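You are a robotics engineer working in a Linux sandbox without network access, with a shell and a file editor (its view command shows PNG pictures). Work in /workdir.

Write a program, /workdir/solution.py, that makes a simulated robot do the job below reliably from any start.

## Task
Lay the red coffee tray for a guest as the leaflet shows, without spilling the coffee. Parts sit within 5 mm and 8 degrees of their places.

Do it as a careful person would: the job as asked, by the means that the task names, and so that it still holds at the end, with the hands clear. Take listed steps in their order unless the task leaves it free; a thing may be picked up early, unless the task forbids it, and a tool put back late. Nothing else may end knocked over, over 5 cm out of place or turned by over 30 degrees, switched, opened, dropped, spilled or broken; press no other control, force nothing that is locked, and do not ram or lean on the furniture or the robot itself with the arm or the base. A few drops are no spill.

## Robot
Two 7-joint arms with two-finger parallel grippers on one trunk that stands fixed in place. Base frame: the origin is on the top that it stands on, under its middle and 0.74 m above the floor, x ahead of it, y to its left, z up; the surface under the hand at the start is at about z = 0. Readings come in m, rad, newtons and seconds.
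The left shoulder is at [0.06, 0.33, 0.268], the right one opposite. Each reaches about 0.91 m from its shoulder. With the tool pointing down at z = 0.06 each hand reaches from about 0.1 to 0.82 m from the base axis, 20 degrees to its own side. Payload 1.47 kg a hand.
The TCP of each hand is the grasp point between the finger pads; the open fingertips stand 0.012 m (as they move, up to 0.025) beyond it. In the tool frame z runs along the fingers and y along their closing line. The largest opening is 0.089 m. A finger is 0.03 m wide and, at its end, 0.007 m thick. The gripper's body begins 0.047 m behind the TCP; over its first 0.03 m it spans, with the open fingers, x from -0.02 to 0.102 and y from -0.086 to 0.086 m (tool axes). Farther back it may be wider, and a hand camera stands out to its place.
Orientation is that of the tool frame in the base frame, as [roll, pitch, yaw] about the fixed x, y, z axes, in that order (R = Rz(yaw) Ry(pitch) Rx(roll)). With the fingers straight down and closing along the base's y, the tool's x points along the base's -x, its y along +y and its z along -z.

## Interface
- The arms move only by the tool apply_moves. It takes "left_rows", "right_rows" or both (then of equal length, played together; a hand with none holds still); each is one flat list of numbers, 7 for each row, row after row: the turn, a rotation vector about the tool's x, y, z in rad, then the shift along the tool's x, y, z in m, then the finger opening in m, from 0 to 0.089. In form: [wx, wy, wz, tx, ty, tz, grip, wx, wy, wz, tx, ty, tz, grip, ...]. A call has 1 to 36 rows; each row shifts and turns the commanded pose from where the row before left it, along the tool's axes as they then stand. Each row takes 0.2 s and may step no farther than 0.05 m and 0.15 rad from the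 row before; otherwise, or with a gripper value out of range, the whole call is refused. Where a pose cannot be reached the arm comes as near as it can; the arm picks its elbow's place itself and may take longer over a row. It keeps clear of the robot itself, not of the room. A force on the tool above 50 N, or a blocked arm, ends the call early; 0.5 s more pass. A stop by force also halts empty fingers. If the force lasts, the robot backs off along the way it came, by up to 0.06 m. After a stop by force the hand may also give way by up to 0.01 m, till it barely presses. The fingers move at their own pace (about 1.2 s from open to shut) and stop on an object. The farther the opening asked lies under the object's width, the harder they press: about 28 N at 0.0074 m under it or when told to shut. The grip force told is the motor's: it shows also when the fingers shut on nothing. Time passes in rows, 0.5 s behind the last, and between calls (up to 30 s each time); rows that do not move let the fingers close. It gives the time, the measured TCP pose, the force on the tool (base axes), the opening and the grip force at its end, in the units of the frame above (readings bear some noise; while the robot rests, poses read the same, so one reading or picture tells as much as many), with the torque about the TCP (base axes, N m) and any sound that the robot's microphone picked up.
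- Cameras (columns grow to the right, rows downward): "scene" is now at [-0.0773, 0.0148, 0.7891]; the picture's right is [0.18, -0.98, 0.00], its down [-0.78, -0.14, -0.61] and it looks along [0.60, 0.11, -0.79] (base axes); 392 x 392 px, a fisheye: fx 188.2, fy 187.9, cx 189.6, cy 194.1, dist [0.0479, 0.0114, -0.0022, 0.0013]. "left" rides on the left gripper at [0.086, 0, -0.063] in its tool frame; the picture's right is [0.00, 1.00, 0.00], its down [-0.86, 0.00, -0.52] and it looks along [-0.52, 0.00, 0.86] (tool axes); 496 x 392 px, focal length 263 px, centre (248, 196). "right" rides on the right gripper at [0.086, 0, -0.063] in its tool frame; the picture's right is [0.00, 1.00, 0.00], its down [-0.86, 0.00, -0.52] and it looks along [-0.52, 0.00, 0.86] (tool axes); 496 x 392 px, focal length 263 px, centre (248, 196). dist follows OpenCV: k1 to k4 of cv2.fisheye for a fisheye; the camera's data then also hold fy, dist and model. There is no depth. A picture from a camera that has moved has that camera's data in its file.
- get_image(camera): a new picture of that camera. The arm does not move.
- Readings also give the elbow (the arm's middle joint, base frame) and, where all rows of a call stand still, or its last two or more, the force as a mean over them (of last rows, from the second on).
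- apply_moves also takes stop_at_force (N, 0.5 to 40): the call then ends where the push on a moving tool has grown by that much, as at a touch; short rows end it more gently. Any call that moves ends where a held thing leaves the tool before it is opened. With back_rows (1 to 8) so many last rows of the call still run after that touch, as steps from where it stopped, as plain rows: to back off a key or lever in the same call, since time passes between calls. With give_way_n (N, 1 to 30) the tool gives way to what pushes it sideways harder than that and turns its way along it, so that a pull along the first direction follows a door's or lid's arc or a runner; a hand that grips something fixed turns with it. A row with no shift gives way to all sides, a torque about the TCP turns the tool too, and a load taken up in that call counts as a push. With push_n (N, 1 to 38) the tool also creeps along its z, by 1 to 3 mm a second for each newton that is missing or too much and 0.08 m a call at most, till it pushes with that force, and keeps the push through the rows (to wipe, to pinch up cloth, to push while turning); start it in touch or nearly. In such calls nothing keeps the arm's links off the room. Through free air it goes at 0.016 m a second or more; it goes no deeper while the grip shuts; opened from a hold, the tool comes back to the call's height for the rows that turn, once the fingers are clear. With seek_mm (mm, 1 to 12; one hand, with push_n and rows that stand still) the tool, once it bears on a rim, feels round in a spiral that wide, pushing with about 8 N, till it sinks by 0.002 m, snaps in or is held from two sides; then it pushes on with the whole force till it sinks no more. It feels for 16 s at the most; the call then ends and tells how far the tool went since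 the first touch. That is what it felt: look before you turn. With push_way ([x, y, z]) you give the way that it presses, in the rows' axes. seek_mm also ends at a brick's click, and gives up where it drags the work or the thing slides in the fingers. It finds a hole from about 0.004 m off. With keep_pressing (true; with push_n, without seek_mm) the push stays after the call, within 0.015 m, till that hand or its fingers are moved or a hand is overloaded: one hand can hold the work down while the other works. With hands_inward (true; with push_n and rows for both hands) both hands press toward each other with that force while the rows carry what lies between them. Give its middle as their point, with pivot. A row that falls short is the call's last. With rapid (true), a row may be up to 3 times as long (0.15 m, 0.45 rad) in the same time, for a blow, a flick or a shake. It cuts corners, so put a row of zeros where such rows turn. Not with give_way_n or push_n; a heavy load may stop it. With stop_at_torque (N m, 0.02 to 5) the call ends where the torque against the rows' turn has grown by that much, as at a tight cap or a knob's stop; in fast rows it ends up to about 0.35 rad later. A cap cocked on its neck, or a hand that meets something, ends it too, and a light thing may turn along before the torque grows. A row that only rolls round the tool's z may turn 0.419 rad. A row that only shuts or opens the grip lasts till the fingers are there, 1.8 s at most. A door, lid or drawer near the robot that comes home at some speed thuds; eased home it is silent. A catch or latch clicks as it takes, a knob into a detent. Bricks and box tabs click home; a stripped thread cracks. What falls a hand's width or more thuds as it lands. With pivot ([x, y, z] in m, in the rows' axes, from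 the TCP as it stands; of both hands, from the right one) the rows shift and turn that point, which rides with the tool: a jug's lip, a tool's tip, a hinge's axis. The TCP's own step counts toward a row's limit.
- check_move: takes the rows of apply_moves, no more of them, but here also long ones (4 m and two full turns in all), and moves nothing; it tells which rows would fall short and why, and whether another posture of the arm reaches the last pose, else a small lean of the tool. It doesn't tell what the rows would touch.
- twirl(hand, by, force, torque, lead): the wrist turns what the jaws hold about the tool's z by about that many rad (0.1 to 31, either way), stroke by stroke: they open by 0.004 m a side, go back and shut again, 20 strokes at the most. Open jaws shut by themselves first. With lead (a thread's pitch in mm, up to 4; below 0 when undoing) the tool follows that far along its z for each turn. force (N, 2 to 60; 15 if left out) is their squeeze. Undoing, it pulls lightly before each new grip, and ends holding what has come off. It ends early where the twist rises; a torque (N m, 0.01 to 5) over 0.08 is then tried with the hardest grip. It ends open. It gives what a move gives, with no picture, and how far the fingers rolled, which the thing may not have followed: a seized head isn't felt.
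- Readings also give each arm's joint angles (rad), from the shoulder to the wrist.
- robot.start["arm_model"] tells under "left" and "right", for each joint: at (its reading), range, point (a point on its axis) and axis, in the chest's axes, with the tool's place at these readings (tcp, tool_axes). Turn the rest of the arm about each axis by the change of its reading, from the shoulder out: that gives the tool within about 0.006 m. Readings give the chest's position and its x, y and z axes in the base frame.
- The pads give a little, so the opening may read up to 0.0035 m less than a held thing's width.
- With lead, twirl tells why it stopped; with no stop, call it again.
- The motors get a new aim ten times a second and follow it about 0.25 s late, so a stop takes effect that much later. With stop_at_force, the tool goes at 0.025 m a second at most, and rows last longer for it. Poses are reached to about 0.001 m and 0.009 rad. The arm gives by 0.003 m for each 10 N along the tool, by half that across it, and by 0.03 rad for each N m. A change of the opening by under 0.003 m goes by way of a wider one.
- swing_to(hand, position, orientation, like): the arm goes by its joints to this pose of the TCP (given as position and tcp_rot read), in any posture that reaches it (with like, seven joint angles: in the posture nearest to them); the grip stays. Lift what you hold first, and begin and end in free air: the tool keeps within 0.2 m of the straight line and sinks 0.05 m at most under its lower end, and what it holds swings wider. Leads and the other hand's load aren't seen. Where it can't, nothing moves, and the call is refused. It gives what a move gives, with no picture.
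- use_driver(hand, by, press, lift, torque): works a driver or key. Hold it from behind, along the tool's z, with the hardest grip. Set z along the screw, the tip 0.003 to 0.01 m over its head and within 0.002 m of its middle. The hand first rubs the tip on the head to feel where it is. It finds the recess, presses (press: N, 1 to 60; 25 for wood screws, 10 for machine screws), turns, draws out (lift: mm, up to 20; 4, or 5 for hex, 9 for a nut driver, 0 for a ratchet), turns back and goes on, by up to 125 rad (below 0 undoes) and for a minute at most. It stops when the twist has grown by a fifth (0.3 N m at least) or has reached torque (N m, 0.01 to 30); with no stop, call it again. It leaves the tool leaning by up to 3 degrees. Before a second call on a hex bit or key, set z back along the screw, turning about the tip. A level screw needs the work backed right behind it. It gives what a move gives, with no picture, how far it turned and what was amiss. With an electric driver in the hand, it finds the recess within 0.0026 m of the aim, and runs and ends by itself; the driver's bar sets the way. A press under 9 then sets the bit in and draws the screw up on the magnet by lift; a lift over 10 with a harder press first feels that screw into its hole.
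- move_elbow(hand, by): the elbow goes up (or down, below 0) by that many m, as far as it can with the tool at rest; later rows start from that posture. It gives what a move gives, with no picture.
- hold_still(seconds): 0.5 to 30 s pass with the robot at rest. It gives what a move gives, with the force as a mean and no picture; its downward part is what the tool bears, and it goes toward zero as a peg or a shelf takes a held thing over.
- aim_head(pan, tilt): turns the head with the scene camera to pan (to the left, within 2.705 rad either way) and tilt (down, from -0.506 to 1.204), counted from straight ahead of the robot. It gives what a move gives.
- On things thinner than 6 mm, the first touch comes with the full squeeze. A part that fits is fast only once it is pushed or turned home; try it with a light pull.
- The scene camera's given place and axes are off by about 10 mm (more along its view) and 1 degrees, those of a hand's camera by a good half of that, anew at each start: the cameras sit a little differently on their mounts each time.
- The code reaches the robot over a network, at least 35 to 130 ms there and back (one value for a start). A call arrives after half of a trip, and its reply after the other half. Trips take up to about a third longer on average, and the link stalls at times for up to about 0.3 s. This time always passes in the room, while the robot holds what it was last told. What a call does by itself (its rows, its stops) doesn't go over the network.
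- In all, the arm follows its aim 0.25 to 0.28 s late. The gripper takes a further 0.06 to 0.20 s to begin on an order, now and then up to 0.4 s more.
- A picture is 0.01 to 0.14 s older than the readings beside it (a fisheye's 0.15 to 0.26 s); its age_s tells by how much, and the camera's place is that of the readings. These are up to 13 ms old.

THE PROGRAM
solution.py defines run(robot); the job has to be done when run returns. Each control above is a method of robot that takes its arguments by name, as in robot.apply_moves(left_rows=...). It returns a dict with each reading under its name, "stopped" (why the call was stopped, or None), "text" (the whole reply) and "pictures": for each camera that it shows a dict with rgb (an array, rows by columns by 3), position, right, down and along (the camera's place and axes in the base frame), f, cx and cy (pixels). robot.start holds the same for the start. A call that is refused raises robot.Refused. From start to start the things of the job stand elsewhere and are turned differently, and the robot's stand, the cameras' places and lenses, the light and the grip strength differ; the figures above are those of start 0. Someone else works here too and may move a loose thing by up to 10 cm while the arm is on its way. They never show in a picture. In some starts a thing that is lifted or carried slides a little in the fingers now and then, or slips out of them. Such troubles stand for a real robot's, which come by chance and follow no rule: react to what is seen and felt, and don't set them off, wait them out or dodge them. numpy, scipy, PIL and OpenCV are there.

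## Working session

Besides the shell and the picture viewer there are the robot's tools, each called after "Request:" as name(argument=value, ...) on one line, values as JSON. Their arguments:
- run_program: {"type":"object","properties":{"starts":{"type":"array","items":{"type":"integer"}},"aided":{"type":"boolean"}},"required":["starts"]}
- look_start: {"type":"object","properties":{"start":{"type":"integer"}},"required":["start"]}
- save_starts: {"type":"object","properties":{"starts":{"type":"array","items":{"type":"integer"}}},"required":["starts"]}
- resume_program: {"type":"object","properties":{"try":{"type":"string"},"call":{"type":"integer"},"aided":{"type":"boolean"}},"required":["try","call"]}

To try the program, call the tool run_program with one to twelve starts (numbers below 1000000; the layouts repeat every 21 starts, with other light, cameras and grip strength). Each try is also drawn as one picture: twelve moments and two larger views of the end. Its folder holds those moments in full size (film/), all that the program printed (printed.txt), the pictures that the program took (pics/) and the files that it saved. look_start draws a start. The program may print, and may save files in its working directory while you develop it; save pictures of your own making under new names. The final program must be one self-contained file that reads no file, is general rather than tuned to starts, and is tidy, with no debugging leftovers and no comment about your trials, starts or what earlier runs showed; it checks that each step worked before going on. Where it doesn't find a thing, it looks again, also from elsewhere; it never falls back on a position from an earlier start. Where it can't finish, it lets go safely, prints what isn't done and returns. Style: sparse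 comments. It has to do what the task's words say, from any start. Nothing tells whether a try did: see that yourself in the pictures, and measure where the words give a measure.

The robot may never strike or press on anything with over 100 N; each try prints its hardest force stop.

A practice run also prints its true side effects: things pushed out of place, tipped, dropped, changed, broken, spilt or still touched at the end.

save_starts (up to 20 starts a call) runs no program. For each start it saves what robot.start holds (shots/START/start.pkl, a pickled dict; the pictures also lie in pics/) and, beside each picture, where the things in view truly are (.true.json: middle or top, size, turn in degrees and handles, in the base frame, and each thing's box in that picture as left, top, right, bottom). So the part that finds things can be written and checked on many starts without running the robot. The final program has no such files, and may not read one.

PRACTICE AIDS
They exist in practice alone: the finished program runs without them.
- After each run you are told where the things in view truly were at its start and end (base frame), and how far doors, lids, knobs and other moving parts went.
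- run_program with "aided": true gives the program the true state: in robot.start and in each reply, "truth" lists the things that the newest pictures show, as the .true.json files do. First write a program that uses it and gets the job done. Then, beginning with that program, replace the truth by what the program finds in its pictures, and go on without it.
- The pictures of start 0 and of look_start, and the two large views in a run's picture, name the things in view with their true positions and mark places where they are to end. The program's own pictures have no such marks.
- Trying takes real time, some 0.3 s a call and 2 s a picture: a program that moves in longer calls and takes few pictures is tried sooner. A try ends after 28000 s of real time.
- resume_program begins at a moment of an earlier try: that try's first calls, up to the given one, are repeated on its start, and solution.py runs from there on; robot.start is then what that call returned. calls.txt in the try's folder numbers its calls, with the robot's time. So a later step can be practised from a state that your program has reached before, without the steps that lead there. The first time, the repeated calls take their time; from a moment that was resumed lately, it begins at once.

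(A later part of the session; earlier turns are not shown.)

```bash
cd /workdir && wc -l dev/*.py && cat dev/mk.sh && cat dev/p3_job.py
```

```text
   33 dev/cam.py
   12 dev/data.py
    6 dev/ed.py
   40 dev/h.py
   17 dev/kin.py
   27 dev/lib0.py
   73 dev/lib1.py
   19 dev/mont.py
   47 dev/p0_dev.py
  340 dev/p1_motion.py
  140 dev/p2_plan.py
  365 dev/p3_job.py
  234 dev/p3_job_aided.py
   36 dev/sumr.py
  131 dev/v0.py
  144 dev/v1.py
   11 dev/x_wall.py
 1675 total
#!/bin/bash
# mk.sh dev [extra] | final
cd /workdir/dev
if [ "$1" = final ]; then cat p1_motion.py v0.py v1.py p2_plan.py p3_job.py | grep -v '# DEV$' > ../solution.py
else cat p1_motion.py p0_dev.py v0.py v1.py p2_plan.py p3_job.py $2 > ../solution.py; fi
python3 -c "import ast;ast.parse(open('../solution.py').read())"; python3 -m pyflakes ../solution.py 2>/dev/null; wc -l ../solution.py


# ---------------------------------------------------------------- the job

CRUISE = 0.16
# The area in which to search, and the tool's x, y, z, yaw and lean for each look.
SIGHTS = {
    "wall": (((0.0, -0.86), (0.001, -0.4)),
             ((0.5, -0.15, 0.3, 1.57, 0.2), (0.52, -0.2, 0.3, 1.57, 0.0), (0.55, -0.12, 0.3, 1.57, 0.3))),
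    "leaflet": (((0.2, -0.14), (0.36, 0.14)),
                ((0.43, 0.08, 0.24, 0.0, 0.45), (0.47, 0.16, 0.24, 0.0, 0.45), (0.47, 0.0, 0.24, -0.3, 0.45))),
}
SNUG, ALLOWED = (0.0033, np.radians(5)), (0.0046, np.radians(7.5))


def over(point, yaw, height, lean=0.0):
    """The tool pose that puts the camera this high over the point, with the point clear of the fingers."""
    R = pointing_down(yaw, lean)
    camera = point * [1, 1, 0] + height * (UP + flat(0, 0, 0, yaw).R[:, 0] * np.tan(0.33 + lean))
    return Pose(camera - R @ [0.086, 0, -0.063], R)


class Job:
    def __init__(self, robot):
        self.arms = [Arm(robot, "left"), Arm(robot, "right")]
        self.active = self.arms[0]
        self.parked = set()
        self.things, self.homes = {"wall": flat(0, -0.43)}, {}
        self.views, self.sightings = [], {}
        self.laid = set()

    def others(self, name):
        return {key: pose for key, pose in self.things.items() if key != name}

    # Getting about

    def travel(self, arm, pose, joints=None):
        """To the pose by the joints, high enough to pass over everything."""
        joints = arm.posture(pose, self.things)[0] if joints is None else joints
        ways = []
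        for height in (CRUISE, 0.24, 0.32) if joints is not None else ():
            start, end = (p.at_height(max(p.p[2], height)) for p in (arm.aim, pose))
            q0, q1 = arm.solve(start, arm.joints), arm.solve(end, joints)
            if q0 is not None and q1 is not None:
                between = np.linspace(q0, q1, 20)
                space = gap(hand_shape(OPEN), [arm.forward(q)[2] for q in between], self.things) - 0.02
                ways.append((min(0.0, space, *(arm.ease(q, self.things) for q in between)), start, end, q1))
        if not ways:
            raise Halt(f"the {arm.hand} arm cannot reach {pose.p.round(2)}")
        space, start, end, q1 = max(ways, key=lambda way: way[0])
        space < 0 and dbg("tight travel", arm.hand, round(space, 3), pose.p)  # DEV
        self.parked.discard(arm)
        if start.p[2] > arm.aim.p[2] + 0.003:
            arm.move(start)
        arm.swing(end, q1)
        if end.p[2] > pose.p[2] + 0.003:
            arm.move(pose)

    def berth(self, arm):
        return np.array([0.51, max(0.47 * arm.side, self.things["wall"].p[1] + 0.15), 0.3])

    def park(self, arm):
        if arm not in self.parked:
            self.travel(arm, Pose(self.berth(arm), pointing_down(0)))
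            self.parked.add(arm)

    def use(self, arm):
        for other in self.arms:
            if other is not arm:
                self.park(other)
        self.active = arm

    # Looking

    def vantage(self, arm, pose):
        """Joints for a look from this pose, or None where hand or arm have no room."""
        joints, ease = arm.posture(pose, self.things)
        return joints if ease > 0.005 and gap(hand_shape(OPEN), [pose], self.things) > 0.02 else None

    def look_from(self, arm, poses, count=None):
        views = []
        for pose in poses:
            joints = self.vantage(arm, pose) if len(views) != count else None
            if joints is not None:
                self.use(arm)
                self.travel(arm, pose, joints)
                views.append(arm.look())
        return views

    def survey(self, arm, yaw):
        stops = self.things["wall"].p[1] + np.array([0.88, 0.62] if arm.side > 0 else [0.25, 0.48])
        return self.look_from(arm, [over(np.array([0.5, y, 0]), yaw * arm.side, 0.38, -0.36) for y in stops])

    def look_at(self, point):
        """Close views from two sides, by the arm at work if it can take them."""
        for arm in sorted(self.arms, key=lambda arm: arm is not self.active):
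            bearing = arm.bearing(point)
            first = np.copysign(1, wrap(arm.aim.yaw - bearing))
            poses = [over(point, bearing + first * turn, CRUISE + 0.064) for turn in (1.1, -1.1, 0, 2.3, -2.3)]
            poses = [pose for pose in poses if self.vantage(arm, pose) is not None]
            if len(poses) > 1:
                self.views = self.look_from(arm, poses, 2)
                return self.views
        return []

    def guesses(self, name):
        """Where the thing may be: as last known, in the latest views, then in new surveys from other sides."""
        if name in self.things:
            yield self.things[name]
        for yaw in (None, 0.0, 1.3, -1.3):
            if yaw is not None:
                self.views = [view for arm in sorted(self.arms, key=lambda arm: arm is not self.active)
                              for view in self.survey(arm, yaw)]
            for found in find(name, self.views, self.others(name))[:3]:
                yield found.pose

    def locate(self, name):
        for guess in self.guesses(name):
            views = self.look_at(guess.p)
            found = identify(name, views, guess, self.others(name)) if views else None
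            report(name, found, "locate")  # DEV
            if found and found.seen > 0.5 and found.met > (0.8 if name == "stirrer" else 0.55):
                self.things[name] = found.pose
                return
        raise Trouble(f"the {name} is not to be found")

    def still_there(self, name, views, within, others=None):
        """False where the views show that the thing is not where it is believed to be."""
        pose = self.things[name]
        found = fit(WIRES[name], views, pose, leeway(name), others or self.others(name), (3, 2, 1.5, 1))
        report(name, found, "still")  # DEV
        if found.seen < (0.12 if name == "tray" else 0.6):
            return True
        return found.met > (0.65 if name == "stirrer" else 0.28) and np.linalg.norm(found.pose.p - pose.p) < within

    def review(self, name):
        """Finds anew what has been moved around the part."""
        views, centre = self.views, self.things[name].p
        for other, pose in self.others(name).items():
            near = np.linalg.norm(pose.p - centre) < 0.2 and other in ("tray", *PLACES)
            if near and not self.still_there(other, views, 0.003 if other == "tray" else 0.006):
                self.locate(other)

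    def sight(self, name, arm):
        area, stops = SIGHTS[name]
        for *place, yaw, lean in stops:
            self.sightings[name] = self.look_from(arm, [Pose(np.array(place), pointing_down(yaw, lean))])
            for found in find(name, self.sightings[name], {}, area):
                report(name, found, "read")  # DEV
                self.things[name] = found.pose
                return
        raise Trouble(f"the {name} is not to be found")

    def calibrate(self, arm):
        """Finds the red tray, and from its views how the hand's camera sits; returns the survey's views."""
        for yaw in (0.0, 1.3, -1.3):
            overview = self.survey(arm, yaw)
            rough = [pose @ flat(0, 0, 0, turn) for pose in candidates("tray", overview, TABLE)
                     for turn in np.radians(SEARCH["tray"][3])]
            tray = fit_mount(arm, overview, rough) or self.things.get("tray")
            if tray:
                if "leaflet" not in self.things:
                    self.sight("leaflet", arm)
                rounds = ((0, 0.27, 0), (-1.5, 0.25, -0.25), (1.2, 0.224, 0), (2.5, 0.27, 0))
                poses = [over(tray.p, arm.bearing(tray.p) + turn * arm.side, *rest) for turn, *rest in rounds]
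                views = self.look_from(arm, poses)
                tray = fit_mount(arm, overview + views, [tray]) if len(views) > 2 else None
                report("tray", LOG["mounts"][-1], f"calibrate {len(views)} {(arm.mount.p * 1000).round(1)}")  # DEV
            if tray:
                self.things["tray"] = tray
                return overview
        raise Trouble("the red tray is not to be found")

    def get_bearings(self):
        left, right = self.arms
        self.sight("wall", right)
        left.bound = self.berth(right)[1] + 0.2
        overview = []
        for arm, name in ((left, "leaflet"), (right, "wall")):
            overview += self.calibrate(arm)
            self.things[name] = fit(WIRES[name], self.sightings[name], self.things[name], [0.02, 0.02, 0, 0, 0, 0.1],
                                    None, (8, 5, 3, 2, 1.5, 1)).pose
            report(name, Fit(self.things[name], 0, 0), "again")  # DEV
        for name in ("cup", "saucer", "sugar tray", "china tray", "milk", "sugar", "stirrer"):
            if name == "stirrer" and "sugar tray" in self.things:
                self.things[name] = self.things["sugar tray"] @ flat(0, RESTS["sugar tray"], PLACES[name][2])
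                continue
            for found in find(name, overview, self.others(name))[:1]:
                report(name, found, "survey")  # DEV
                self.things[name] = found.pose
        for name in PLACES:
            if name not in self.things:
                self.locate(name)
        self.homes = dict(self.things)

    # Handling

    def pick(self, name, plan, last_look):
        """Grips the part; returns its pose in the tool's frame."""
        arm, jaws = plan.arm, JAWS[name]
        grip = self.things[name] @ plan.grasp
        start = backed_off(name, grip)
        near = start.shifted(UP * (overlap(name) + 0.012))
        self.use(arm)
        self.travel(arm, start.shifted(UP * 0.1), arm.solve(start.shifted(UP * 0.1), plan.joints))
        arm.grip = jaws.wide
        arm.move(near)
        arm.set_grip(jaws.wide)
        bias = arm.settle(near)
        if last_look and not self.still_there(name, [arm.look()], 0.003):
            raise Halt("it is no longer where it was")
        for pose in [start, grip] if name == "saucer" else [grip]:
            if arm.feel(pose.shifted(bias), 6, 0.004) and np.linalg.norm(arm.pose.p - pose.p) > 0.004:
                raise Halt("the fingers met something")
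        arm.set_grip(0.0)
        if abs(arm.width - jaws.held) > 0.0035:
            raise Halt("the fingers did not close on it")
        held, measured = plan.grasp.inverse(), arm.pose.into(self.things[name].p)
        return Pose(measured if name == "saucer" else np.array([measured[0], held.p[1], measured[2]]), held.R)

    def carry(self, name, plan, held):
        arm, grasp = plan.arm, held.inverse()
        arm.move(plan.route([0])[0] @ grasp, 0.012)
        arm.follow(lambda shares: [pose @ grasp for pose in plan.route(shares)], 0.022 if name == "cup" else 0.028)
        if abs(arm.width - JAWS[name].held) > 0.004:
            raise Slip("it is no longer between the fingers")
        if not self.still_there("tray", [arm.look()], 0.004, {**self.others("tray"), name: arm.pose @ held}):
            raise Halt("the tray is no longer where it was")

    def put(self, name, arm, end, held):
        """Lowers the part until it stands."""
        place = end @ held.inverse()
        if name == "saucer":
            place = place.shifted(0.002 * place.R[:, 2] * [1, 1, 0])
        low = place.shifted(UP * (0.03 if name == "saucer" else 0.013))
        arm.move(low, 0.012)
        bias = arm.settle(low, held.p)
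        force, beyond = {"saucer": (9, 0.0), "cup": (5, 0.008), "stirrer": (3, -0.0005)}.get(name, (3, 0.008))
        arm.feel(place.shifted(bias - UP * beyond), force, 0.003 if name == "saucer" else 0.0015)

    def withdraw(self, name, arm):
        if arm.grip == 0 and arm.width > 0.002:
            arm.set_grip(max(JAWS[name].loose, min(arm.width + 0.008, OPEN)))
        if name == "saucer":
            arm.move(backed_off(name, arm.aim), 0.006)
        arm.move(arm.aim.shifted(UP * (overlap(name) + 0.014)), 0.01)
        if arm.aim.p[2] < 0.13:
            arm.move(arm.aim.at_height(0.13))
        arm.grip = OPEN
        arm.move(arm.aim.at_height(max(CRUISE, arm.aim.p[2])))
        arm.set_grip(OPEN)

    def put_back(self, name, plan, held):
        """Returns the part along its route; where that is barred too, sets it down on the spot."""
        arm, grasp = plan.arm, held.inverse()
        shares = np.linspace(0, 1, 50)
        gone = shares[np.argmin([np.linalg.norm((pose @ grasp).p - arm.pose.p) for pose in plan.route(shares)])]
        try:
            arm.move(plan.route([gone])[0] @ grasp, 0.012)
            arm.follow(lambda shares: [pose @ grasp for pose in plan.route(gone * (1 - shares))], 0.022)
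            self.put(name, arm, self.things[name], held)
        except Slip:
            pass
        except Halt:
            arm.feel(arm.aim.shifted(-UP * (arm.pose @ held).p[2]), 5)

    def shift(self, name, goal, last_look=True):
        """One try at taking the part to the goal; afterwards its pose is a guess."""
        route = (name, self.arms, self.things[name], goal, self.others(name))
        chosen = plan(*route) or plan_in_two(*route)
        if not chosen:
            raise Trouble(f"there is no way to carry the {name}")
        arm, held = chosen.arm, None
        try:
            held = self.pick(name, chosen, last_look)
            self.carry(name, chosen, held)
            self.put(name, arm, chosen.end, held)
            self.things[name] = chosen.end
        except Halt as why:
            print(f"{name}: {why}")
            if isinstance(why, Slip) and held:
                self.things[name] = flat(*((arm.pose @ held).p + self.things[name].p)[:2] / 2, FLOOR)
            elif held:
                self.put_back(name, chosen, held)
        self.withdraw(name, arm)
        return held is not None

    def place_of(self, name):
        return self.things["tray"] @ flat(*PLACES[name])

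    def in_place(self, name, tolerance):
        off = self.place_of(name).inverse() @ self.things[name]
        dbg("   off", name, (off.p * 1000).round(1), np.degrees([wrap(off.yaw, PERIOD[name]), off.tilt]).round(1))  # DEV
        return np.linalg.norm(off.p) < tolerance[0] and max(abs(wrap(off.yaw, PERIOD[name])), off.tilt) < tolerance[1]

    def lay(self, name):
        LOG["now"] = name  # DEV
        self.laid.discard(name)
        gripped, before = True, None
        for attempt in range(9):
            self.locate(name)
            self.review(name)
            if self.in_place(name, SNUG if attempt < 4 else ALLOWED):
                self.laid.add(name)
                return
            if name == "saucer" and np.linalg.norm(self.things["cup"].p - self.things[name].p) < 0.04:
                self.laid.discard("cup")
                self.shift("cup", self.homes["cup"])
                self.locate("cup")
                continue
            goal = self.place_of(name)
            if name == "cup":
                goal = goal.shifted((self.things["saucer"].p - goal.p) * [0.5, 0.5, 0])
            false_alarm = not gripped and np.linalg.norm(self.things[name].p - before) < 0.002
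            before = self.things[name].p
            gripped = self.shift(name, goal, last_look=not false_alarm)
        raise Trouble(f"the {name} will not sit in its place")

    def inspect(self):
        """Looks the tray over, and strikes out what is not in its place."""
        LOG["now"] = "inspect"  # DEV
        self.locate("tray")
        views = self.views
        for name in PLACES:
            found = identify(name, views, self.things[name], self.others(name))
            report(name, found, "inspect")  # DEV
            if found.seen > 0.5 and found.met > 0.7:
                self.things[name] = found.pose
            else:
                self.locate(name)
            if not self.in_place(name, ALLOWED):
                self.laid.discard(name)

    def work(self):
        self.get_bearings()
        for _ in range(3):
            for name in PLACES:
                if name not in self.laid:
                    self.lay(name)
            self.inspect()
            if len(self.laid) == len(PLACES):
                return

    def stand_clear(self):
        for arm in self.arms:
            try:
                if arm.grip == 0 and arm.width > 0.002:
                    arm.feel(arm.aim.at_height(0.025), 5)
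                    arm.set_grip(min(arm.width + 0.012, OPEN))
                self.park(arm)
            except Halt as why:
                print(f"The {arm.hand} hand is not parked: {why}")


def run(robot):
    job = Job(robot)
    try:
        job.work()
    except Trouble as why:
        print(f"Stopped: {why}")
    finally:
        job.stand_clear()
        finish()  # DEV
    missing = [name for name in PLACES if name not in job.laid]
    print(f"Not laid: {', '.join(missing)}." if missing else "The tray is laid.")
```

```bash
cd /workdir && cat dev/p1_motion.py dev/p0_dev.py
```

```text
"""Lays the red coffee tray as its leaflet shows: saucer, cup, milk pot, sugar pot, stirrer."""
from collections import namedtuple
from functools import partial

import cv2
import numpy as np
from scipy.spatial.transform import Rotation

UP = np.array([0.0, 0.0, 1.0])
FLOOR = 0.005
OPEN = 0.089

# The leaflet's view from above, in the tray's frame: x, y, height of the foot, turn.
PLACES = {
    "saucer": (-0.028, 0.018, FLOOR, 0.0),
    "cup": (-0.028, 0.018, FLOOR + 0.004, np.radians(-40)),
    "milk": (0.068, 0.056, FLOOR, 0.0),
    "sugar": (0.068, -0.012, FLOOR, 0.0),
    "stirrer": (0.0, -0.066, 0.019, 0.0),
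}
# Turn after which a part looks the same again; 0 for a round one.
PERIOD = {"saucer": 0.0, "cup": 2 * np.pi, "milk": 2 * np.pi, "sugar": 0.0, "stirrer": np.pi}
ROUND = {"saucer": (0.065, 0.020), "cup": (0.042, 0.069), "milk": (0.017, 0.048), "sugar": (0.017, 0.034)}
TRAYS = {"tray": (0.100, 0.090), "china tray": (0.100, 0.140), "sugar tray": (0.100, 0.100)}
RESTS = {"tray": -0.066, "sugar tray": -0.055}
LEAFLET = (0.21, 0.306, np.radians(30))  # half width, length of the face, lean


class Trouble(Exception):
    """The job cannot go on."""


class Halt(Trouble):
    """A move ended early."""


class Slip(Halt):
    """The part left the fingers."""


class Pose(namedtuple("Pose", "p R")):
    def __matmul__(self, other):
        return Pose(self.p + self.R @ other.p, self.R @ other.R)

    def inverse(self):
        return Pose(-self.R.T @ self.p, self.R.T)

    def out(self, points):
        return np.asarray(points) @ self.R.T + self.p

    def into(self, points):
        return (np.asarray(points) - self.p) @ self.R

    def shifted(self, by):
        return Pose(self.p + by, self.R)

    def at_height(self, z):
        return self.shifted(UP * (z - self.p[2]))

    def levelled(self):
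        return flat(*self.p, self.yaw)

    @property
    def yaw(self):
        return np.arctan2(self.R[1, 0], self.R[0, 0])

    @property
    def tilt(self):
        return np.arccos(np.clip(self.R[2, 2], -1, 1))


def rot(v):
    return cv2.Rodrigues(np.asarray(v, float))[0]


def rotvec(R):
    return Rotation.from_matrix(R).as_rotvec()


def unit(vectors):
    return vectors / np.sqrt(np.einsum("...i,...i", vectors, vectors))[..., None]


def flat(x, y, z=0.0, yaw=0.0):
    return Pose(np.array([x, y, z], float), rot(UP * yaw))


def pointing_down(yaw, lean=0.0):
    return rot(UP * yaw) @ np.diag([1.0, -1.0, -1.0]) @ rot([0, -lean, 0])


def wrap(angle, period=2 * np.pi):
    return (angle + period / 2) % period - period / 2 if period else 0.0 * angle


def circle(radius, z, n):
    a = np.arange(n) * 2 * np.pi / n
    return np.column_stack([radius * np.cos(a), radius * np.sin(a), np.full(n, z)])


def line(a, b, shares):
    turn = rotvec(b.R @ a.R.T)
    return [Pose(a.p + s * (b.p - a.p), rot(s * turn) @ a.R) for s in shares]


# ---------------------------------------------------------------- clearances

def tip(width):
    """How far the fingertips stand beyond the TCP at this opening."""
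    return np.sqrt(0.055 ** 2 - (width / 2 - 0.009) ** 2) - 0.030


def hand_shape(width):
    """Spheres (x, y, z, radius) in the tool frame that cover fingers, body and camera."""
    w, t = width / 2, tip(width)
    half = [(x, w + y, t - z, 0) for x in (-0.016, -0.008, 0, 0.008, 0.016)
            for y, z in ((0, 0), (0.007, 0), (0.012, 0.011), (0.012, 0.02), (0.012, 0.03), (0.017, 0.04))]
    half += [(x, w + y, t - z, 0) for x in (-0.012, 0.012)
             for y, z in ((0.025, 0.047), (0.034, 0.054), (0.042, 0.06), (0.05, 0.066))]
    half += [(x * s, y, z, 0) for s in (-1, 0, 1) for y in (0.0, 0.027, 0.053)
             for x, z in ((0.028, -0.048), (0.034, -0.09), (0.037, -0.14))]
    half += [(-0.056, 0.016, -0.083, 0), (-0.056, 0.016, -0.122, 0)]
    middle = [(0.09, 0, -0.074, 0.022), (0.06, 0, -0.105, 0.012), (0, 0, -0.19, 0.055), (0, 0, -0.25, 0.055)]
    return np.array(half + [(x, -y, z, r) for x, y, z, r in half] + middle)


def part_shape(name):
    if name == "stirrer":
        return np.column_stack([np.linspace(-0.07, 0.07, 15), np.zeros((15, 2))])
    radius, height = ROUND[name]
    foot = {"saucer": 0.033, "cup": 0.03}.get(name, radius)
    points = [circle(foot, 0, 12), circle(radius, height, 24), circle((foot + radius) / 2, height / 2, 16)]
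    return np.vstack(points + ([[0.067, 0, 0.045], [0.05, 0, 0.018]] if name == "cup" else []))


def outside(a, b):
    return np.hypot(np.maximum(a, 0), np.maximum(b, 0)) + np.minimum(np.maximum(a, b), 0)


def off_box(x, y, half_x, half_y, corner=0.0):
    return outside(abs(x) - half_x + corner, abs(y) - half_y + corner) - corner


def distance(points, things):
    """Distance of each point from the table, from what is behind the robot, and from the given things."""
    d = np.minimum(points[:, 2], points[:, 0] + 0.17)
    for name, pose in things.items():
        x, y, z = pose.into(points).T
        if name == "wall":
            d = np.minimum(d, y)
        if name in TRAYS:
            edge = off_box(x, y, *TRAYS[name], 0.015)
            d = np.minimum(d, np.minimum(outside(edge, z - FLOOR), outside(abs(edge + 0.004) - 0.004, z - 0.012)))
        if name in RESTS:
            d = np.minimum(d, outside(off_box(abs(x) - 0.035, y - RESTS[name], 0.004, 0.011), z - 0.026))
        if name == "tray":
            for part, radius in (("saucer", 0.037), ("milk", 0.02), ("sugar", 0.02)):
                ring = abs(np.hypot(x - PLACES[part][0], y - PLACES[part][1]) - radius) - 0.002
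                d = np.minimum(d, outside(ring, z - 0.009))
        if name in ROUND:
            d = np.minimum(d, outside(np.hypot(x, y) - ROUND[name][0], z - ROUND[name][1]))
        if name == "cup":
            d = np.minimum(d, outside(off_box(x - 0.05, y, 0.018, 0.007), z - 0.061))
        if name == "stirrer":
            d = np.minimum(d, outside(off_box(x, y, 0.07, 0.003), z - 0.002))
        if name == "leaflet":
            half, length, lean = LEAFLET
            face = np.maximum(x * np.cos(lean) + z * np.sin(lean), -x - 0.2)
            behind = np.hypot(np.maximum(abs(x + length * np.sin(lean)) - 0.01, 0), z - length * np.cos(lean))
            over = z - length * np.cos(lean) > np.maximum(x + length * np.sin(lean), 0) * np.tan(lean)
            d = np.minimum(d, outside(np.where(over, behind, face), abs(y) - half))
    return d


def gap(spheres, poses, things):
    points = np.vstack([pose.out(spheres[:, :3]) for pose in poses])
    radii = np.tile(spheres[:, 3], len(poses)) if spheres.shape[1] > 3 else 0.0
    return (distance(points, things) - radii).min()


# ---------------------------------------------------------------- arms

class Arm:
    def __init__(self, robot, hand):
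        self.robot, self.hand = robot, hand
        model = robot.start["arm_model"][hand]
        chest = np.array(robot.start["chest position"])
        self.at, self.range = np.array(model["at"]), np.array(model["range"])
        self.points, self.axes = np.array(model["point"]) + chest, unit(np.array(model["axis"]))
        self.tool = Pose(np.array(model["tcp"]) + chest, np.array(model["tool_axes"]).T)
        self.side = np.sign(self.points[0, 1])
        self.grip = OPEN
        self.bound = -0.27 * self.side  # y up to which the other hand, when parked, leaves room
        self.read(robot.start)
        self.aim = self.pose
        picture = robot.start["pictures"][hand]
        axes = np.column_stack([picture[key] for key in ("right", "down", "along")])
        self.mount = self.pose.inverse() @ Pose(np.array(picture["position"]), rot(rotvec(axes)))

    def read(self, reply):
        def get(key):
            return np.array(reply[f"{self.hand}_{key}"], float)
        self.pose = Pose(get("position"), Rotation.from_euler("xyz", get("tcp_rot")).as_matrix())
        self.joints, self.width = get("joint angles"), float(get("width"))
        trace(self, reply)  # DEV
        if reply.get("stopped"):
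            self.aim = self.pose
            raise (Slip if "left the tool" in reply["stopped"] else Halt)(reply["stopped"])

    def look(self):
        reply = self.robot.get_image(camera=self.hand)
        trace_shot(self, reply)  # DEV
        return View(reply["pictures"][self.hand], self)

    def forward(self, q):
        R, shift = np.eye(3), np.zeros(3)
        points, axes = np.empty((7, 3)), np.empty((7, 3))
        for i in range(7):
            points[i], axes[i] = R @ self.points[i] + shift, R @ self.axes[i]
            R = R @ rot(self.axes[i] * (q[i] - self.at[i]))
            shift = points[i] - R @ self.points[i]
        return points, axes, Pose(shift, R) @ self.tool

    def solve(self, pose, q, first=0):
        """Joints for the pose by least change from q, or None; joints before `first` stay."""
        q = np.array(q, float)
        for _ in range(30):
            points, axes, now = self.forward(q)
            miss = np.r_[pose.p - now.p, 0.3 * cv2.Rodrigues(pose.R @ now.R.T)[0].ravel()]
            if np.linalg.norm(miss) < 1e-3:
                return q
            J = np.vstack([np.cross(axes, now.p - points).T, 0.3 * axes.T])[:, first:]
            step = J.T @ np.linalg.solve(J @ J.T + 1e-4 * np.eye(6), miss)
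            q[first:] += step * min(1.0, 0.4 / abs(step).max())
        return None

    def bearing(self, point):
        return np.arctan2(*(point - self.points[0])[1::-1])

    def shoulder_angles(self, bearing, things):
        """Angles to try for the first joint. The shoulder's housing must not swing past a near leaflet corner."""
        sweep = circle(0.14, -0.03, 36) + self.points[0]
        if self.joints[0] < -0.5 and ("leaflet" not in things or distance(sweep, things).min() < 0):
            return -1.6, -1.2, -2.0, -2.4
        return max(bearing, 0.6) + np.array([0, 0.35, -0.25, -0.5, 0.7] if "leaflet" in things else [0, 0.35])

    def posture(self, pose, things):
        """Elbow-up joints for the pose, and their ease."""
        bearing = -self.side * self.bearing(pose.p - 0.25 * pose.R[:, 2])
        best = None, -1.0
        for first in self.shoulder_angles(bearing, things):
            q = np.array([first, 0.1 * np.cos(bearing - first), bearing - first, 1.8, 0.0, 1.3, 0.0])
            rest = self.forward(q)[2].R.T @ pose.R
            q[6] = -self.side * np.arctan2(rest[1, 0] - rest[0, 1], rest[0, 0] + rest[1, 1])
            q = self.solve(pose, q, first=1)
            if q is not None:
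                q[6] = wrap(q[6])
                best = max(best, (q, self.ease(q, things)), key=lambda pair: pair[1])
            if best[1] > 0.02:
                break
        return best

    def ease(self, q, things):
        """Above 0 where the posture is clear of things, joint limits and singular poses."""
        points, axes, tool = self.forward(q)
        shoulder, elbow, wrist = points[1], points[3], points[5]
        upper, inward = unit(points[2] - shoulder), -self.side * axes[1]
        spheres = [(*(shoulder + upper * s + inward * t), 0.052)
                   for s, t in ((0, 0.04), (0, 0.085), (0.05, 0.085), (0.1, 0.08), (0.14, 0.06), (0.14, 0), (0.2, 0))]
        spheres += [(*(elbow + (wrist - elbow) * s), 0.075) for s in (0.0, 0.25, 0.5, 0.75, 1.0)]
        spheres += [(*(elbow + (wrist - elbow) * s + self.side * axes[3] * 0.04), 0.06) for s in (0.0, 0.25, 0.5)]
        spheres = np.array(spheres)
        room = (distance(spheres[:, :3], things) - spheres[:, 3]).min()
        room = min(room, *(self.side * (point[1] - self.bound) for point in (wrist, tool.p)))
        limits = np.minimum(q - self.range[:, 0], self.range[:, 1] - q).min() - 0.12
        return min(room, 0.1 * limits, 0.1 * (q[3] - 0.6), 0.1 * (q[5] - 0.15))

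    def manages(self, q, poses, things):
        """Whether the arm gets from q through the poses in straight moves."""
        for pose in poses:
            q = self.solve(pose, q)
            if q is None or self.ease(q, things) < 0.002:
                return False
        return True

    def swing(self, pose, q):
        angles = Rotation.from_matrix(pose.R).as_euler("xyz")
        try:
            reply = self.robot.swing_to(hand=self.hand, position=pose.p.tolist(),
                                        orientation=angles.tolist(), like=q.tolist())
        except self.robot.Refused as why:
            raise Halt(f"the {self.hand} arm finds no way: {why}")
        self.aim = pose
        self.read(reply)

    def play(self, poses, **options):
        """Runs through the poses, a row each."""
        rows = []
        for pose in poses:
            step = self.aim.inverse() @ pose
            rows += [float(v) for v in (*rotvec(step.R), *step.p, self.grip)]
            self.aim = pose
        self.read(self.robot.apply_moves(**{f"{self.hand}_rows": rows}, **options))

    def follow(self, path, step):
        """Runs along path(shares), starting and ending each call softly."""
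        probes = path(np.linspace(0, 1, 21))
        strides = [a.inverse() @ b for a, b in zip(probes, probes[1:])]
        rows = 32 * max(max(np.linalg.norm(s.p) / step, np.linalg.norm(rotvec(s.R)) / 0.14, 1e-3) for s in strides)
        calls = int(np.ceil(rows / 36))
        soft = (1 - np.cos(np.linspace(0, np.pi, int(np.ceil(rows / calls)) + 1)[1:])) / 2
        for call in range(calls):
            self.play(path((call + soft) / calls))

    def move(self, pose, step=0.04):
        self.follow(partial(line, self.aim, pose), step)

    def feel(self, pose, force, step=0.003):
        """A slow straight move that ends at a touch; true where it touched something."""
        rows = min(int(np.linalg.norm(pose.p - self.aim.p) / step) + 2, 36)
        try:
            self.play(line(self.aim, pose, np.linspace(0, 1, rows + 1)[1:]), stop_at_force=force)
        except Slip:
            raise
        except Halt:
            return True
        return False

    def set_grip(self, width):
        self.grip = width
        self.play([self.aim])

    def settle(self, pose, point=(0.0, 0.0, 0.0)):
        """Brings a point of the tool to where it lies in the pose; returns what the aim had to add."""
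        for gain in (0.8, 0.6, 0.4):
            miss = pose.out(point) - self.pose.out(point)
            if np.linalg.norm(miss * [1, 1, 0.5]) < 0.0006:
                break
            self.play([self.aim.shifted(gain * np.clip(miss, -0.005, 0.005))])
        return self.aim.p - pose.p


# dev helpers
import pickle, sys, time
LOG = {"shots": [], "truth": {}, "lines": []}
NAMES = {"coffee tray": "tray", "guest saucer": "saucer", "guest cup": "cup", "little milk pot": "milk", "little sugar pot": "sugar",
         "birch stirrer": "stirrer", "china tray": "china tray", "sugar tray": "sugar tray", "coffee service leaflet": "leaflet"}
np.set_printoptions(precision=4, suppress=True, linewidth=200)
def note_truth(reply):
    for t in reply.get("truth") or []:
        if t["name"] in NAMES:
            LOG["truth"][NAMES[t["name"]]] = t
def true_pose(name, t=None):
    t = t or LOG["truth"].get(name)
    if t is None: return None
    c, yaw = np.array(t["centre"]), np.radians(t["yaw"])
    if name == "leaflet":
        return flat(c[0], c[1], 0, yaw - np.pi / 2) @ flat(0.0965, 0)
    p = flat(c[0], c[1], c[2] - t["size"][2] / 2, yaw)
    return p @ flat(-0.0125, 0) if name == "cup" else p
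def dbg(*a):
    LOG["lines"].append(" ".join(str(x) for x in a))
def trace(arm, reply):
    note_truth(reply)
    if not hasattr(arm, "aim"): return
    f = sys._getframe(2); who = []
    while f and len(who) < 3: who.append(f.f_code.co_name); f = f.f_back
    held = LOG.get("now"); t = LOG["truth"].get(held)
    extra = [l for l in reply["text"].split("\n") if "sound" in l or "hear" in l or "micro" in l]
    dbg(f"{reply['t']:6.1f} {arm.hand[0]} {'<'.join(who):38s} p{arm.pose.p} e{((arm.pose.p - arm.aim.p) * 1000).round(1)} q{arm.joints.round(2)} F{np.array(reply[arm.hand + '_wrist_force'])} w{arm.width} g{reply[arm.hand + '_grasp_force']}",
        (t["centre"], t["yaw"], t["tilt"]) if t else "", (reply.get("stopped") or "")[:150], *extra)
def trace_shot(arm, reply):
    note_truth(reply)
    f = sys._getframe(2); who = []
    while f and len(who) < 3: who.append(f.f_code.co_name); f = f.f_back
    tag = str(LOG.get("now")) + " " + "<".join(who)
    LOG["shots"].append(dict(tag=tag, hand=arm.hand, p=arm.pose.p, R=arm.pose.R, width=arm.width, mount=tuple(arm.mount), truth=dict(LOG["truth"])))
    dbg(f"       picture {len(LOG['shots']) - 1} {tag}")
def finish():
    pickle.dump(LOG["shots"], open("shots.pkl", "wb"))
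    open("log.txt", "w").write("\n".join(LOG["lines"]) + "\n")
def report(name, found, what):
    if found is None: return dbg("   ", what, name, None)
    t = true_pose(name); e = ""
    if t is not None:
        e = f"err {((found.pose.p - t.p) * 1000).round(1)} {np.degrees(wrap(found.pose.yaw - t.yaw, PERIOD.get(name, np.pi if name == 'china tray' else 2 * np.pi))):.1f} true tilt {LOG['truth'][name]['tilt']}"
    dbg(f"    {what} {name} p{found.pose.p} yaw {np.degrees(found.pose.yaw):.1f} tilt {np.degrees(found.pose.tilt):.1f} seen {found.seen:.2f} met {found.met:.2f}", e)
```

```bash
cd /workdir && cat dev/v0.py dev/v1.py
```

```text
# ---------------------------------------------------------------- pictures

class View:
    """A hand camera's picture as red, green, blue and blueness, set so that the table is grey and about 1."""

    def __init__(self, picture, arm):
        self.arm, self.tool = arm, arm.pose
        self.f, self.centre = picture["f"], np.array([picture["cx"], picture["cy"]]) - 0.5
        rgb = cv2.GaussianBlur(np.asarray(picture["rgb"], np.float32), (0, 0), 0.6) + 2
        dull = rgb[(rgb.max(2) < 1.5 * rgb.min(2)) & (rgb.min(2) > 35)]
        rgb /= np.median(dull, 0) if len(dull) else 100
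        self.channels = np.dstack([rgb, np.maximum(rgb[..., 2] - np.maximum(rgb[..., 0], rgb[..., 1]), 0)])
        self.free = np.zeros(rgb.shape[:2], np.uint8)
        self.free[3:-30, 3:-3] = 1
        shape = hand_shape(arm.width)[:, :3]
        for side in (1, -1):
            finger = shape[(shape[:, 1] * side > 0) & (shape[:, 2] > -0.045)]
            hull = cv2.convexHull(self.pixels(self.tool.out(finger)).astype(np.int32))
            cv2.fillConvexPoly(self.free, hull, 0)
            cv2.polylines(self.free, [hull], True, 0, 5)

    @property
    def eye(self):
        return self.tool @ self.arm.mount

    def pixels(self, points):
        p = self.eye.into(points)
        return (self.centre + self.f * p[..., :2] / np.maximum(p[..., 2:], 0.01)).astype(np.float32)

    def colours(self, pixels):
        return cv2.remap(self.channels, np.float32(pixels), None, cv2.INTER_LINEAR, borderMode=cv2.BORDER_REPLICATE)

    def shows(self, pixels):
        column, row = np.moveaxis(np.clip(pixels + 0.5, 0, np.array(self.free.shape[::-1]) - 1).astype(int), -1, 0)
        return self.free[row, column] > 0


class Wire:
    """A curve on a thing, drawn as a tube. Its outer (+1) or inner (-1) side, or both, show as an edge.

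    `colour` weighs the channels in which the tube exceeds what lies beside it;
    `clear` is the contrast that counts as plain to see."""

    def __init__(self, points, radius, sides, colour, clear):
        self.points, self.radius, self.sides, self.clear = np.array(points, float), radius, sides, clear
        self.colour, self.along = np.float32(colour), np.gradient(self.points, axis=0, edge_order=2)

    def contrast(self, view, at, across, radius, span):
        """At pixels `at`; across is a unit step there, radius and span are counted in such steps."""
        product = 1.0
        for side in self.sides:
            depths = np.maximum(radius - span, 0 if len(self.sides) > 1 else -span), radius + span
            inner, outer = (view.colours(at + across * (side * depth)) for depth in depths)
            product = product * np.maximum((inner - outer) @ self.colour, 0)
        return product ** (1 / len(self.sides)) / self.clear

    def edges(self, view, pose, reach, others):
        """For each point: whether it is in sight, the offset to its edge in pixels, the edge's contrast,
        and how that offset follows small motions of the thing and of the camera on its mount."""
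        points, eye = pose.out(self.points), view.eye
        rays = eye.p - points
        seen = view.shows(view.pixels(points))
        if others:
            probes = points + unit(rays) * np.arange(0.006, 0.1, 0.006)[:, None, None]
            seen &= distance(probes.reshape(-1, 3), others).reshape(len(probes), -1).min(0) > 0.001
        found = np.zeros((len(points), 15))
        if not seen.any():
            return found
        points, across = points[seen], unit(np.cross(self.along[seen] @ pose.R.T, rays[seen]))
        size = eye.into(points)[:, 2:] / view.f
        at = view.pixels(points)
        step = (view.pixels(points + across * size) - at)[:, None]
        radius = np.maximum(self.radius / size, 0.9 * (len(self.sides) - 1))[..., None]
        offsets = np.arange(-2 * reach - 1, 2 * reach + 1.1, 0.5)
        c = self.contrast(view, at[:, None] + step * offsets[:, None], step, radius, 0.75)
        peak = (c[:, 1:-1] >= c[:, :-2]) & (c[:, 1:-1] > c[:, 2:])
        worth = peak * np.sqrt(c[:, 1:-1]) * np.exp(-0.5 * (offsets[1:-1] / reach) ** 2)
        i, k = np.arange(len(c)), worth.argmax(1) + 1
        a, b, d = c[i, k - 1], c[i, k], c[i, k + 1]
        offset = offsets[k] + np.clip(0.25 * (a - d) / np.minimum(a - 2 * b + d, -1e-9), -0.25, 0.25)
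        slopes = np.hstack([across, np.cross(points - pose.p, across),
                            -across @ view.tool.R, -np.cross(points - eye.p, across) @ view.tool.R]) / size
        found[seen] = np.column_stack([np.ones(len(c)), offset, b * peak[i, k - 1], slopes])
        return found


def outline(half_x, half_y, corner, z, n):
    """A rounded rectangle, anticlockwise."""
    arc = circle(corner, z, 40)
    loop = np.vstack([arc[10 * k + np.arange(11) - 40] + [sx * (half_x - corner), sy * (half_y - corner), 0]
                      for k, (sx, sy) in enumerate(((1, 1), (-1, 1), (-1, -1), (1, -1)))])
    return spaced(np.vstack([loop, loop[:1]]), n + 1)[:-1]


def spaced(points, n):
    points = np.array(points, float)
    run = np.r_[0, np.cumsum(np.linalg.norm(np.diff(points, axis=0), axis=1))]
    return np.column_stack([np.interp(np.linspace(0, run[-1], n), run, column) for column in points.T])


def twist(pose, by):
    return Pose(pose.p + by[:3], rot(by[3:6]) @ pose.R)


class Fit(namedtuple("Fit", "pose seen met")):
    """A pose, the share of the thing's points that are in sight, and the share of those that lie on an edge."""

    @property
    def worth(self):
        return self.seen * self.met + 0.2 * (1 - self.seen)


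def fit(wires, views, pose, leeway, others=None, reaches=(3, 2, 1.5, 1, 1, 1), arm=None):
    """Moves the pose onto the edges in the views, and the camera mount of `arm` too where one is given."""
    spread = np.r_[leeway, [0.005 if arm else 0] * 3, [0.01 if arm else 0] * 3]
    gone = np.zeros(12)
    for reach in reaches:
        found = np.vstack([wire.edges(view, pose, reach, others) for view in views for wire in wires])
        offset, weight, slopes = found[:, 1], np.clip(2 * found[:, 2] - 0.5, 0, 1), found[:, 3:] * spread
        step = np.zeros(12)
        for scale in (reach, reach / 2, reach / 2):
            trust = 0.5 * weight / (1 + ((offset - slopes @ step) / scale) ** 2)
            step = np.linalg.solve(slopes.T * trust @ slopes + np.eye(12), slopes.T * trust @ offset - gone)
        gone += step
        pose = twist(pose, (step * spread)[:6])
        if arm:
            arm.mount = twist(arm.mount, (step * spread)[6:])
    seen, met = (column.reshape(len(views), -1).sum(0) for column in (found[:, 0], weight * (abs(offset) < 0.9)))
    return Fit(pose, np.mean(seen > 0), (met / np.maximum(seen, 1)).sum() / max((seen > 0).sum(), 1))


# ---------------------------------------------------------------- finding things

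def spouted(first, last, n):
    a = np.radians(np.linspace(first, last, n))
    r = 0.01506 + 0.0037 * np.exp(-(a / 0.37) ** 2)
    return np.column_stack([r * np.cos(a), r * np.sin(a), np.full(n, 0.0481)])


def on_page(points):
    u, v = np.array(points)[:, :2].T
    return np.column_stack([-v * np.sin(LEAFLET[2]), u, v * np.cos(LEAFLET[2])])


LIGHT, DARK, PALE, BIRCH = (0.25, 0.4, 0.35, 0), (-0.3, -0.4, -0.3, 0), (0, 0.3, 0.7, 0), (0.5, 0.7, -0.2, 0)
RED, YELLOW, BLUE, WALNUT = (0.5, -1, 0, 0), (0, 1, -1, 0), (0, 0, 0, 1), (-1, 0, 0, 0)
OUTER, BOTH = (1,), (1, -1)
# The first wire finds a thing; the others tell its turn and add to the fit.
WIRES = {
    "tray": [Wire(outline(0.093, 0.083, 0.011, 0.0075, 96), 0.0072, OUTER, RED, 0.2)] + [
        Wire(circle(radius, 0.0086, n) + [*PLACES[part][:2], 0], 0.0016, BOTH, YELLOW, 0.12)
        for part, radius, n in (("saucer", 0.0372, 48), ("milk", 0.0201, 28), ("sugar", 0.0201, 28))],
    "china tray": [Wire(outline(0.0938, 0.1338, 0.011, 0.0077, 96), 0.007, OUTER, YELLOW, 0.06)],
    "sugar tray": [Wire(outline(0.0938, 0.0938, 0.011, 0.0077, 96), 0.007, OUTER, YELLOW, 0.06)] + [
        Wire(spaced([[x, -0.066, 0.02], [x, -0.044, 0.02]], 12), 0.005, BOTH, WALNUT, 0.2) for x in (-0.035, 0.035)],
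    "leaflet": [Wire(on_page(outline(0.0456, 0.041, 0.008, 0, 64) + [0.1526, 0.0683, 0]), 0, OUTER, DARK, 0.2),
                Wire(on_page(spaced([[-0.2, 0.004], [0.2, 0.004]], 32)), 0, OUTER, LIGHT, 0.1)],
    "wall": [Wire(spaced([[0.2, 0, 0], [0.63, 0, 0]], 60), 0, OUTER, PALE, 0.1)],
    "saucer": [Wire(circle(0.0636, 0.0195, 96), 0.001, OUTER, PALE, 0.12),
               Wire(circle(0.029, 0.0069, 24), 0.0006, BOTH, DARK, 0.04)],
    "cup": [Wire(circle(0.0392, 0.0682, 96), 0.0025, BOTH, PALE, 0.1),
            Wire(spaced([[0.046, 0, 0.0576], [0.051, 0, 0.0586], [0.056, 0, 0.057], [0.063, 0, 0.049]], 16),
                 0.0065, BOTH, PALE, 0.1)],
    "milk": [Wire(spouted(45, 315, 48), 0.0009, BOTH, LIGHT, 0.07),
             Wire(spouted(-41, 41, 20), 0.0009, BOTH, LIGHT, 0.07)],
    "sugar": [Wire(circle(0.0159, 0.0337, 48), 0.0011, BOTH, BLUE, 0.05)],
    "stirrer": [Wire(spaced([[-0.066, 0, 0.0015], [0.066, 0, 0.0015]], 36), 0.003, BOTH, BIRCH, 0.06)] + [
        Wire(spaced([[x, -0.02 * x, 0.0015], [x, 0.02 * x, 0.0015]], 12), 0, OUTER, BIRCH, 0.06) for x in (-0.07, 0.07)],
}
TABLE = ((0.25, -0.58), (0.66, 0.6))
# Grid step, heights of the foot, and turns in degrees at which the first wire is tried; then turns to add.
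SEARCH = {
    "tray": (0.008, [0], range(0, 180, 6), range(0, 360, 90)),
    "china tray": (0.008, [0], range(0, 180, 5), [0]),
    "sugar tray": (0.008, [0], range(0, 90, 6), range(0, 360, 90)),
    "leaflet": (0.004, [0], range(-9, 10, 3), [0]),
    "wall": (0.004, [0], [0], [0]),
    "saucer": (0.004, [FLOOR], [0], [0]),
    "cup": (0.003, [FLOOR], [0], range(0, 360, 3)),
    "milk": (0.002, [0, FLOOR], [0], range(0, 360, 5)),
    "sugar": (0.002, [0, FLOOR], [0], [0]),
    "stirrer": (0.004, [0.004, 0.016], range(0, 180, 3), [0]),
}


def scores(wires, view, poses, span, every=1):
    """For rows of x, y, z and turn: the share of the wires' points in sight, and the contrast that they meet."""
    result = np.zeros((len(poses), 2))
    for first in range(0, len(poses), 8000):
        part = poses[first:first + 8000]
        cos, sin = np.cos(part[:, 3:]), np.sin(part[:, 3:])
        for wire in wires:
            points, along = (np.dstack([cos * x - sin * y, sin * x + cos * y, 0 * cos + z])
                             for x, y, z in (wire.points[every // 2::every].T, wire.along[every // 2::every].T))
            points += part[:, None, :3]
            across = unit(np.cross(along, view.eye.p - points))
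            at = view.pixels(points)
            step, seen = (view.pixels(points + 0.001 * across) - at) * 1000, view.shows(at)
            contrast = wire.contrast(view, at, step, wire.radius, span)
            result[first:first + 8000] += np.column_stack([seen.sum(1), (seen * contrast / (contrast + 2)).sum(1)])
    return result * every / sum(len(wire.points) for wire in wires)


def candidates(name, views, area):
    step, heights, turns, _ = SEARCH[name]
    axes = [np.arange(low, high, step) for low, high in zip(*area)] + [heights, np.radians(turns)]
    poses = np.stack(np.meshgrid(*axes), -1).reshape(-1, 4)
    wires = WIRES[name] if name == "stirrer" else WIRES[name][:1]
    middle, every = wires[0].points.mean(0), 12 if name == "stirrer" else len(wires[0].points) // 12
    kept = []
    for view in views:
        near = poses[view.shows(view.pixels(poses[:, :3] + middle))]
        seen, met = scores(wires, view, near, 0.8 * step, every).T
        kept.append(near[np.argsort(-met / (seen + 0.3))[:3000]])
    poses = np.unique(np.vstack(kept), axis=0)
    if not len(poses):
        return []
    each = [scores(wires, view, poses, 0.8 * step, 2) for view in views]
    found = []
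    for tally, count in [(sum(each), 5)] + [(tally, 1) for tally in each]:
        worth = tally[:, 1] / (tally[:, 0] + 0.5)
        for _ in range(count):
            best = poses[worth.argmax()]
            worth[np.hypot(*(poses - best)[:, :2].T) < 0.015] = 0
            if all(np.hypot(*(best - other)[:2]) > 0.004 for other in found):
                found.append(best)
    return [flat(*row) for row in found]


def leeway(name, tilt=0.0):
    """How far each of x, y, z, roll, pitch and yaw is expected to be off."""
    return [0.01, 0.01, 0.004 * (name in PLACES), tilt, tilt, 0.1 * bool(PERIOD.get(name, 1))]


def identify(name, views, pose, others):
    """Fits the thing from a rough place, trying its turns. A part is taken as level unless it plainly tilts."""
    wires, turns, tilt = WIRES[name], np.radians(SEARCH[name][3]), 0.06 * (name in PLACES)
    pose = fit(wires[:1] if len(turns) > 1 else wires, views, pose, leeway(name, tilt), others, (5, 3, 2, 1.5)).pose
    if len(turns) > 1:
        poses = np.column_stack([np.tile(pose.p, (len(turns), 1)), pose.yaw + turns])
        poses[:, :2] += wires[0].points[0, 2] * pose.R[:2, 2]
        seen, met = sum(scores(wires[1:], view, poses, 0.002) for view in views).T
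        pose = pose @ flat(0, 0, 0, turns[np.argmax(met / (seen + 0.3))])
    found = fit(wires, views, pose, leeway(name, tilt), others)
    if tilt and found.pose.tilt < np.radians(3):
        return fit(wires, views, found.pose.levelled(), leeway(name), others)
    return found


def find(name, views, others, area=TABLE):
    """The likely poses of the thing, best first."""
    found = []
    for each in sorted((identify(name, views, pose, others) for pose in candidates(name, views, area)),
                       key=lambda each: -each.worth):
        fresh = all(np.linalg.norm(each.pose.p - other.pose.p) > 0.01 for other in found)
        printed = name in PLACES and (abs(others["leaflet"].into(each.pose.p)[:2] + [0.1, 0]) < [0.108, 0.21]).all()
        if each.worth > 0.5 and fresh and not printed:
            found.append(each)
    return found


def fit_mount(arm, views, trays):
    """Fits the mount of the arm's camera on the red tray, from rough poses of it; returns the tray's pose, or None."""
    given, tries = arm.mount, []
    for tray in trays:
        for depth in (-0.012, 0.012):
            arm.mount = given.shifted(depth * given.R[:, 2])
            found = fit(WIRES["tray"], views, tray, leeway("tray"), None, (8, 6, 4, 3, 2, 1.5, 1, 1), arm)
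            LOG.setdefault("mounts", []).append(found)  # DEV
            if found.seen > 0.6 and found.met > 0.6:
                tries.append((found.worth, found.pose, arm.mount))
    _, tray, arm.mount = max(tries + [(0, None, given)], key=lambda each: each[0])
    return tray
```

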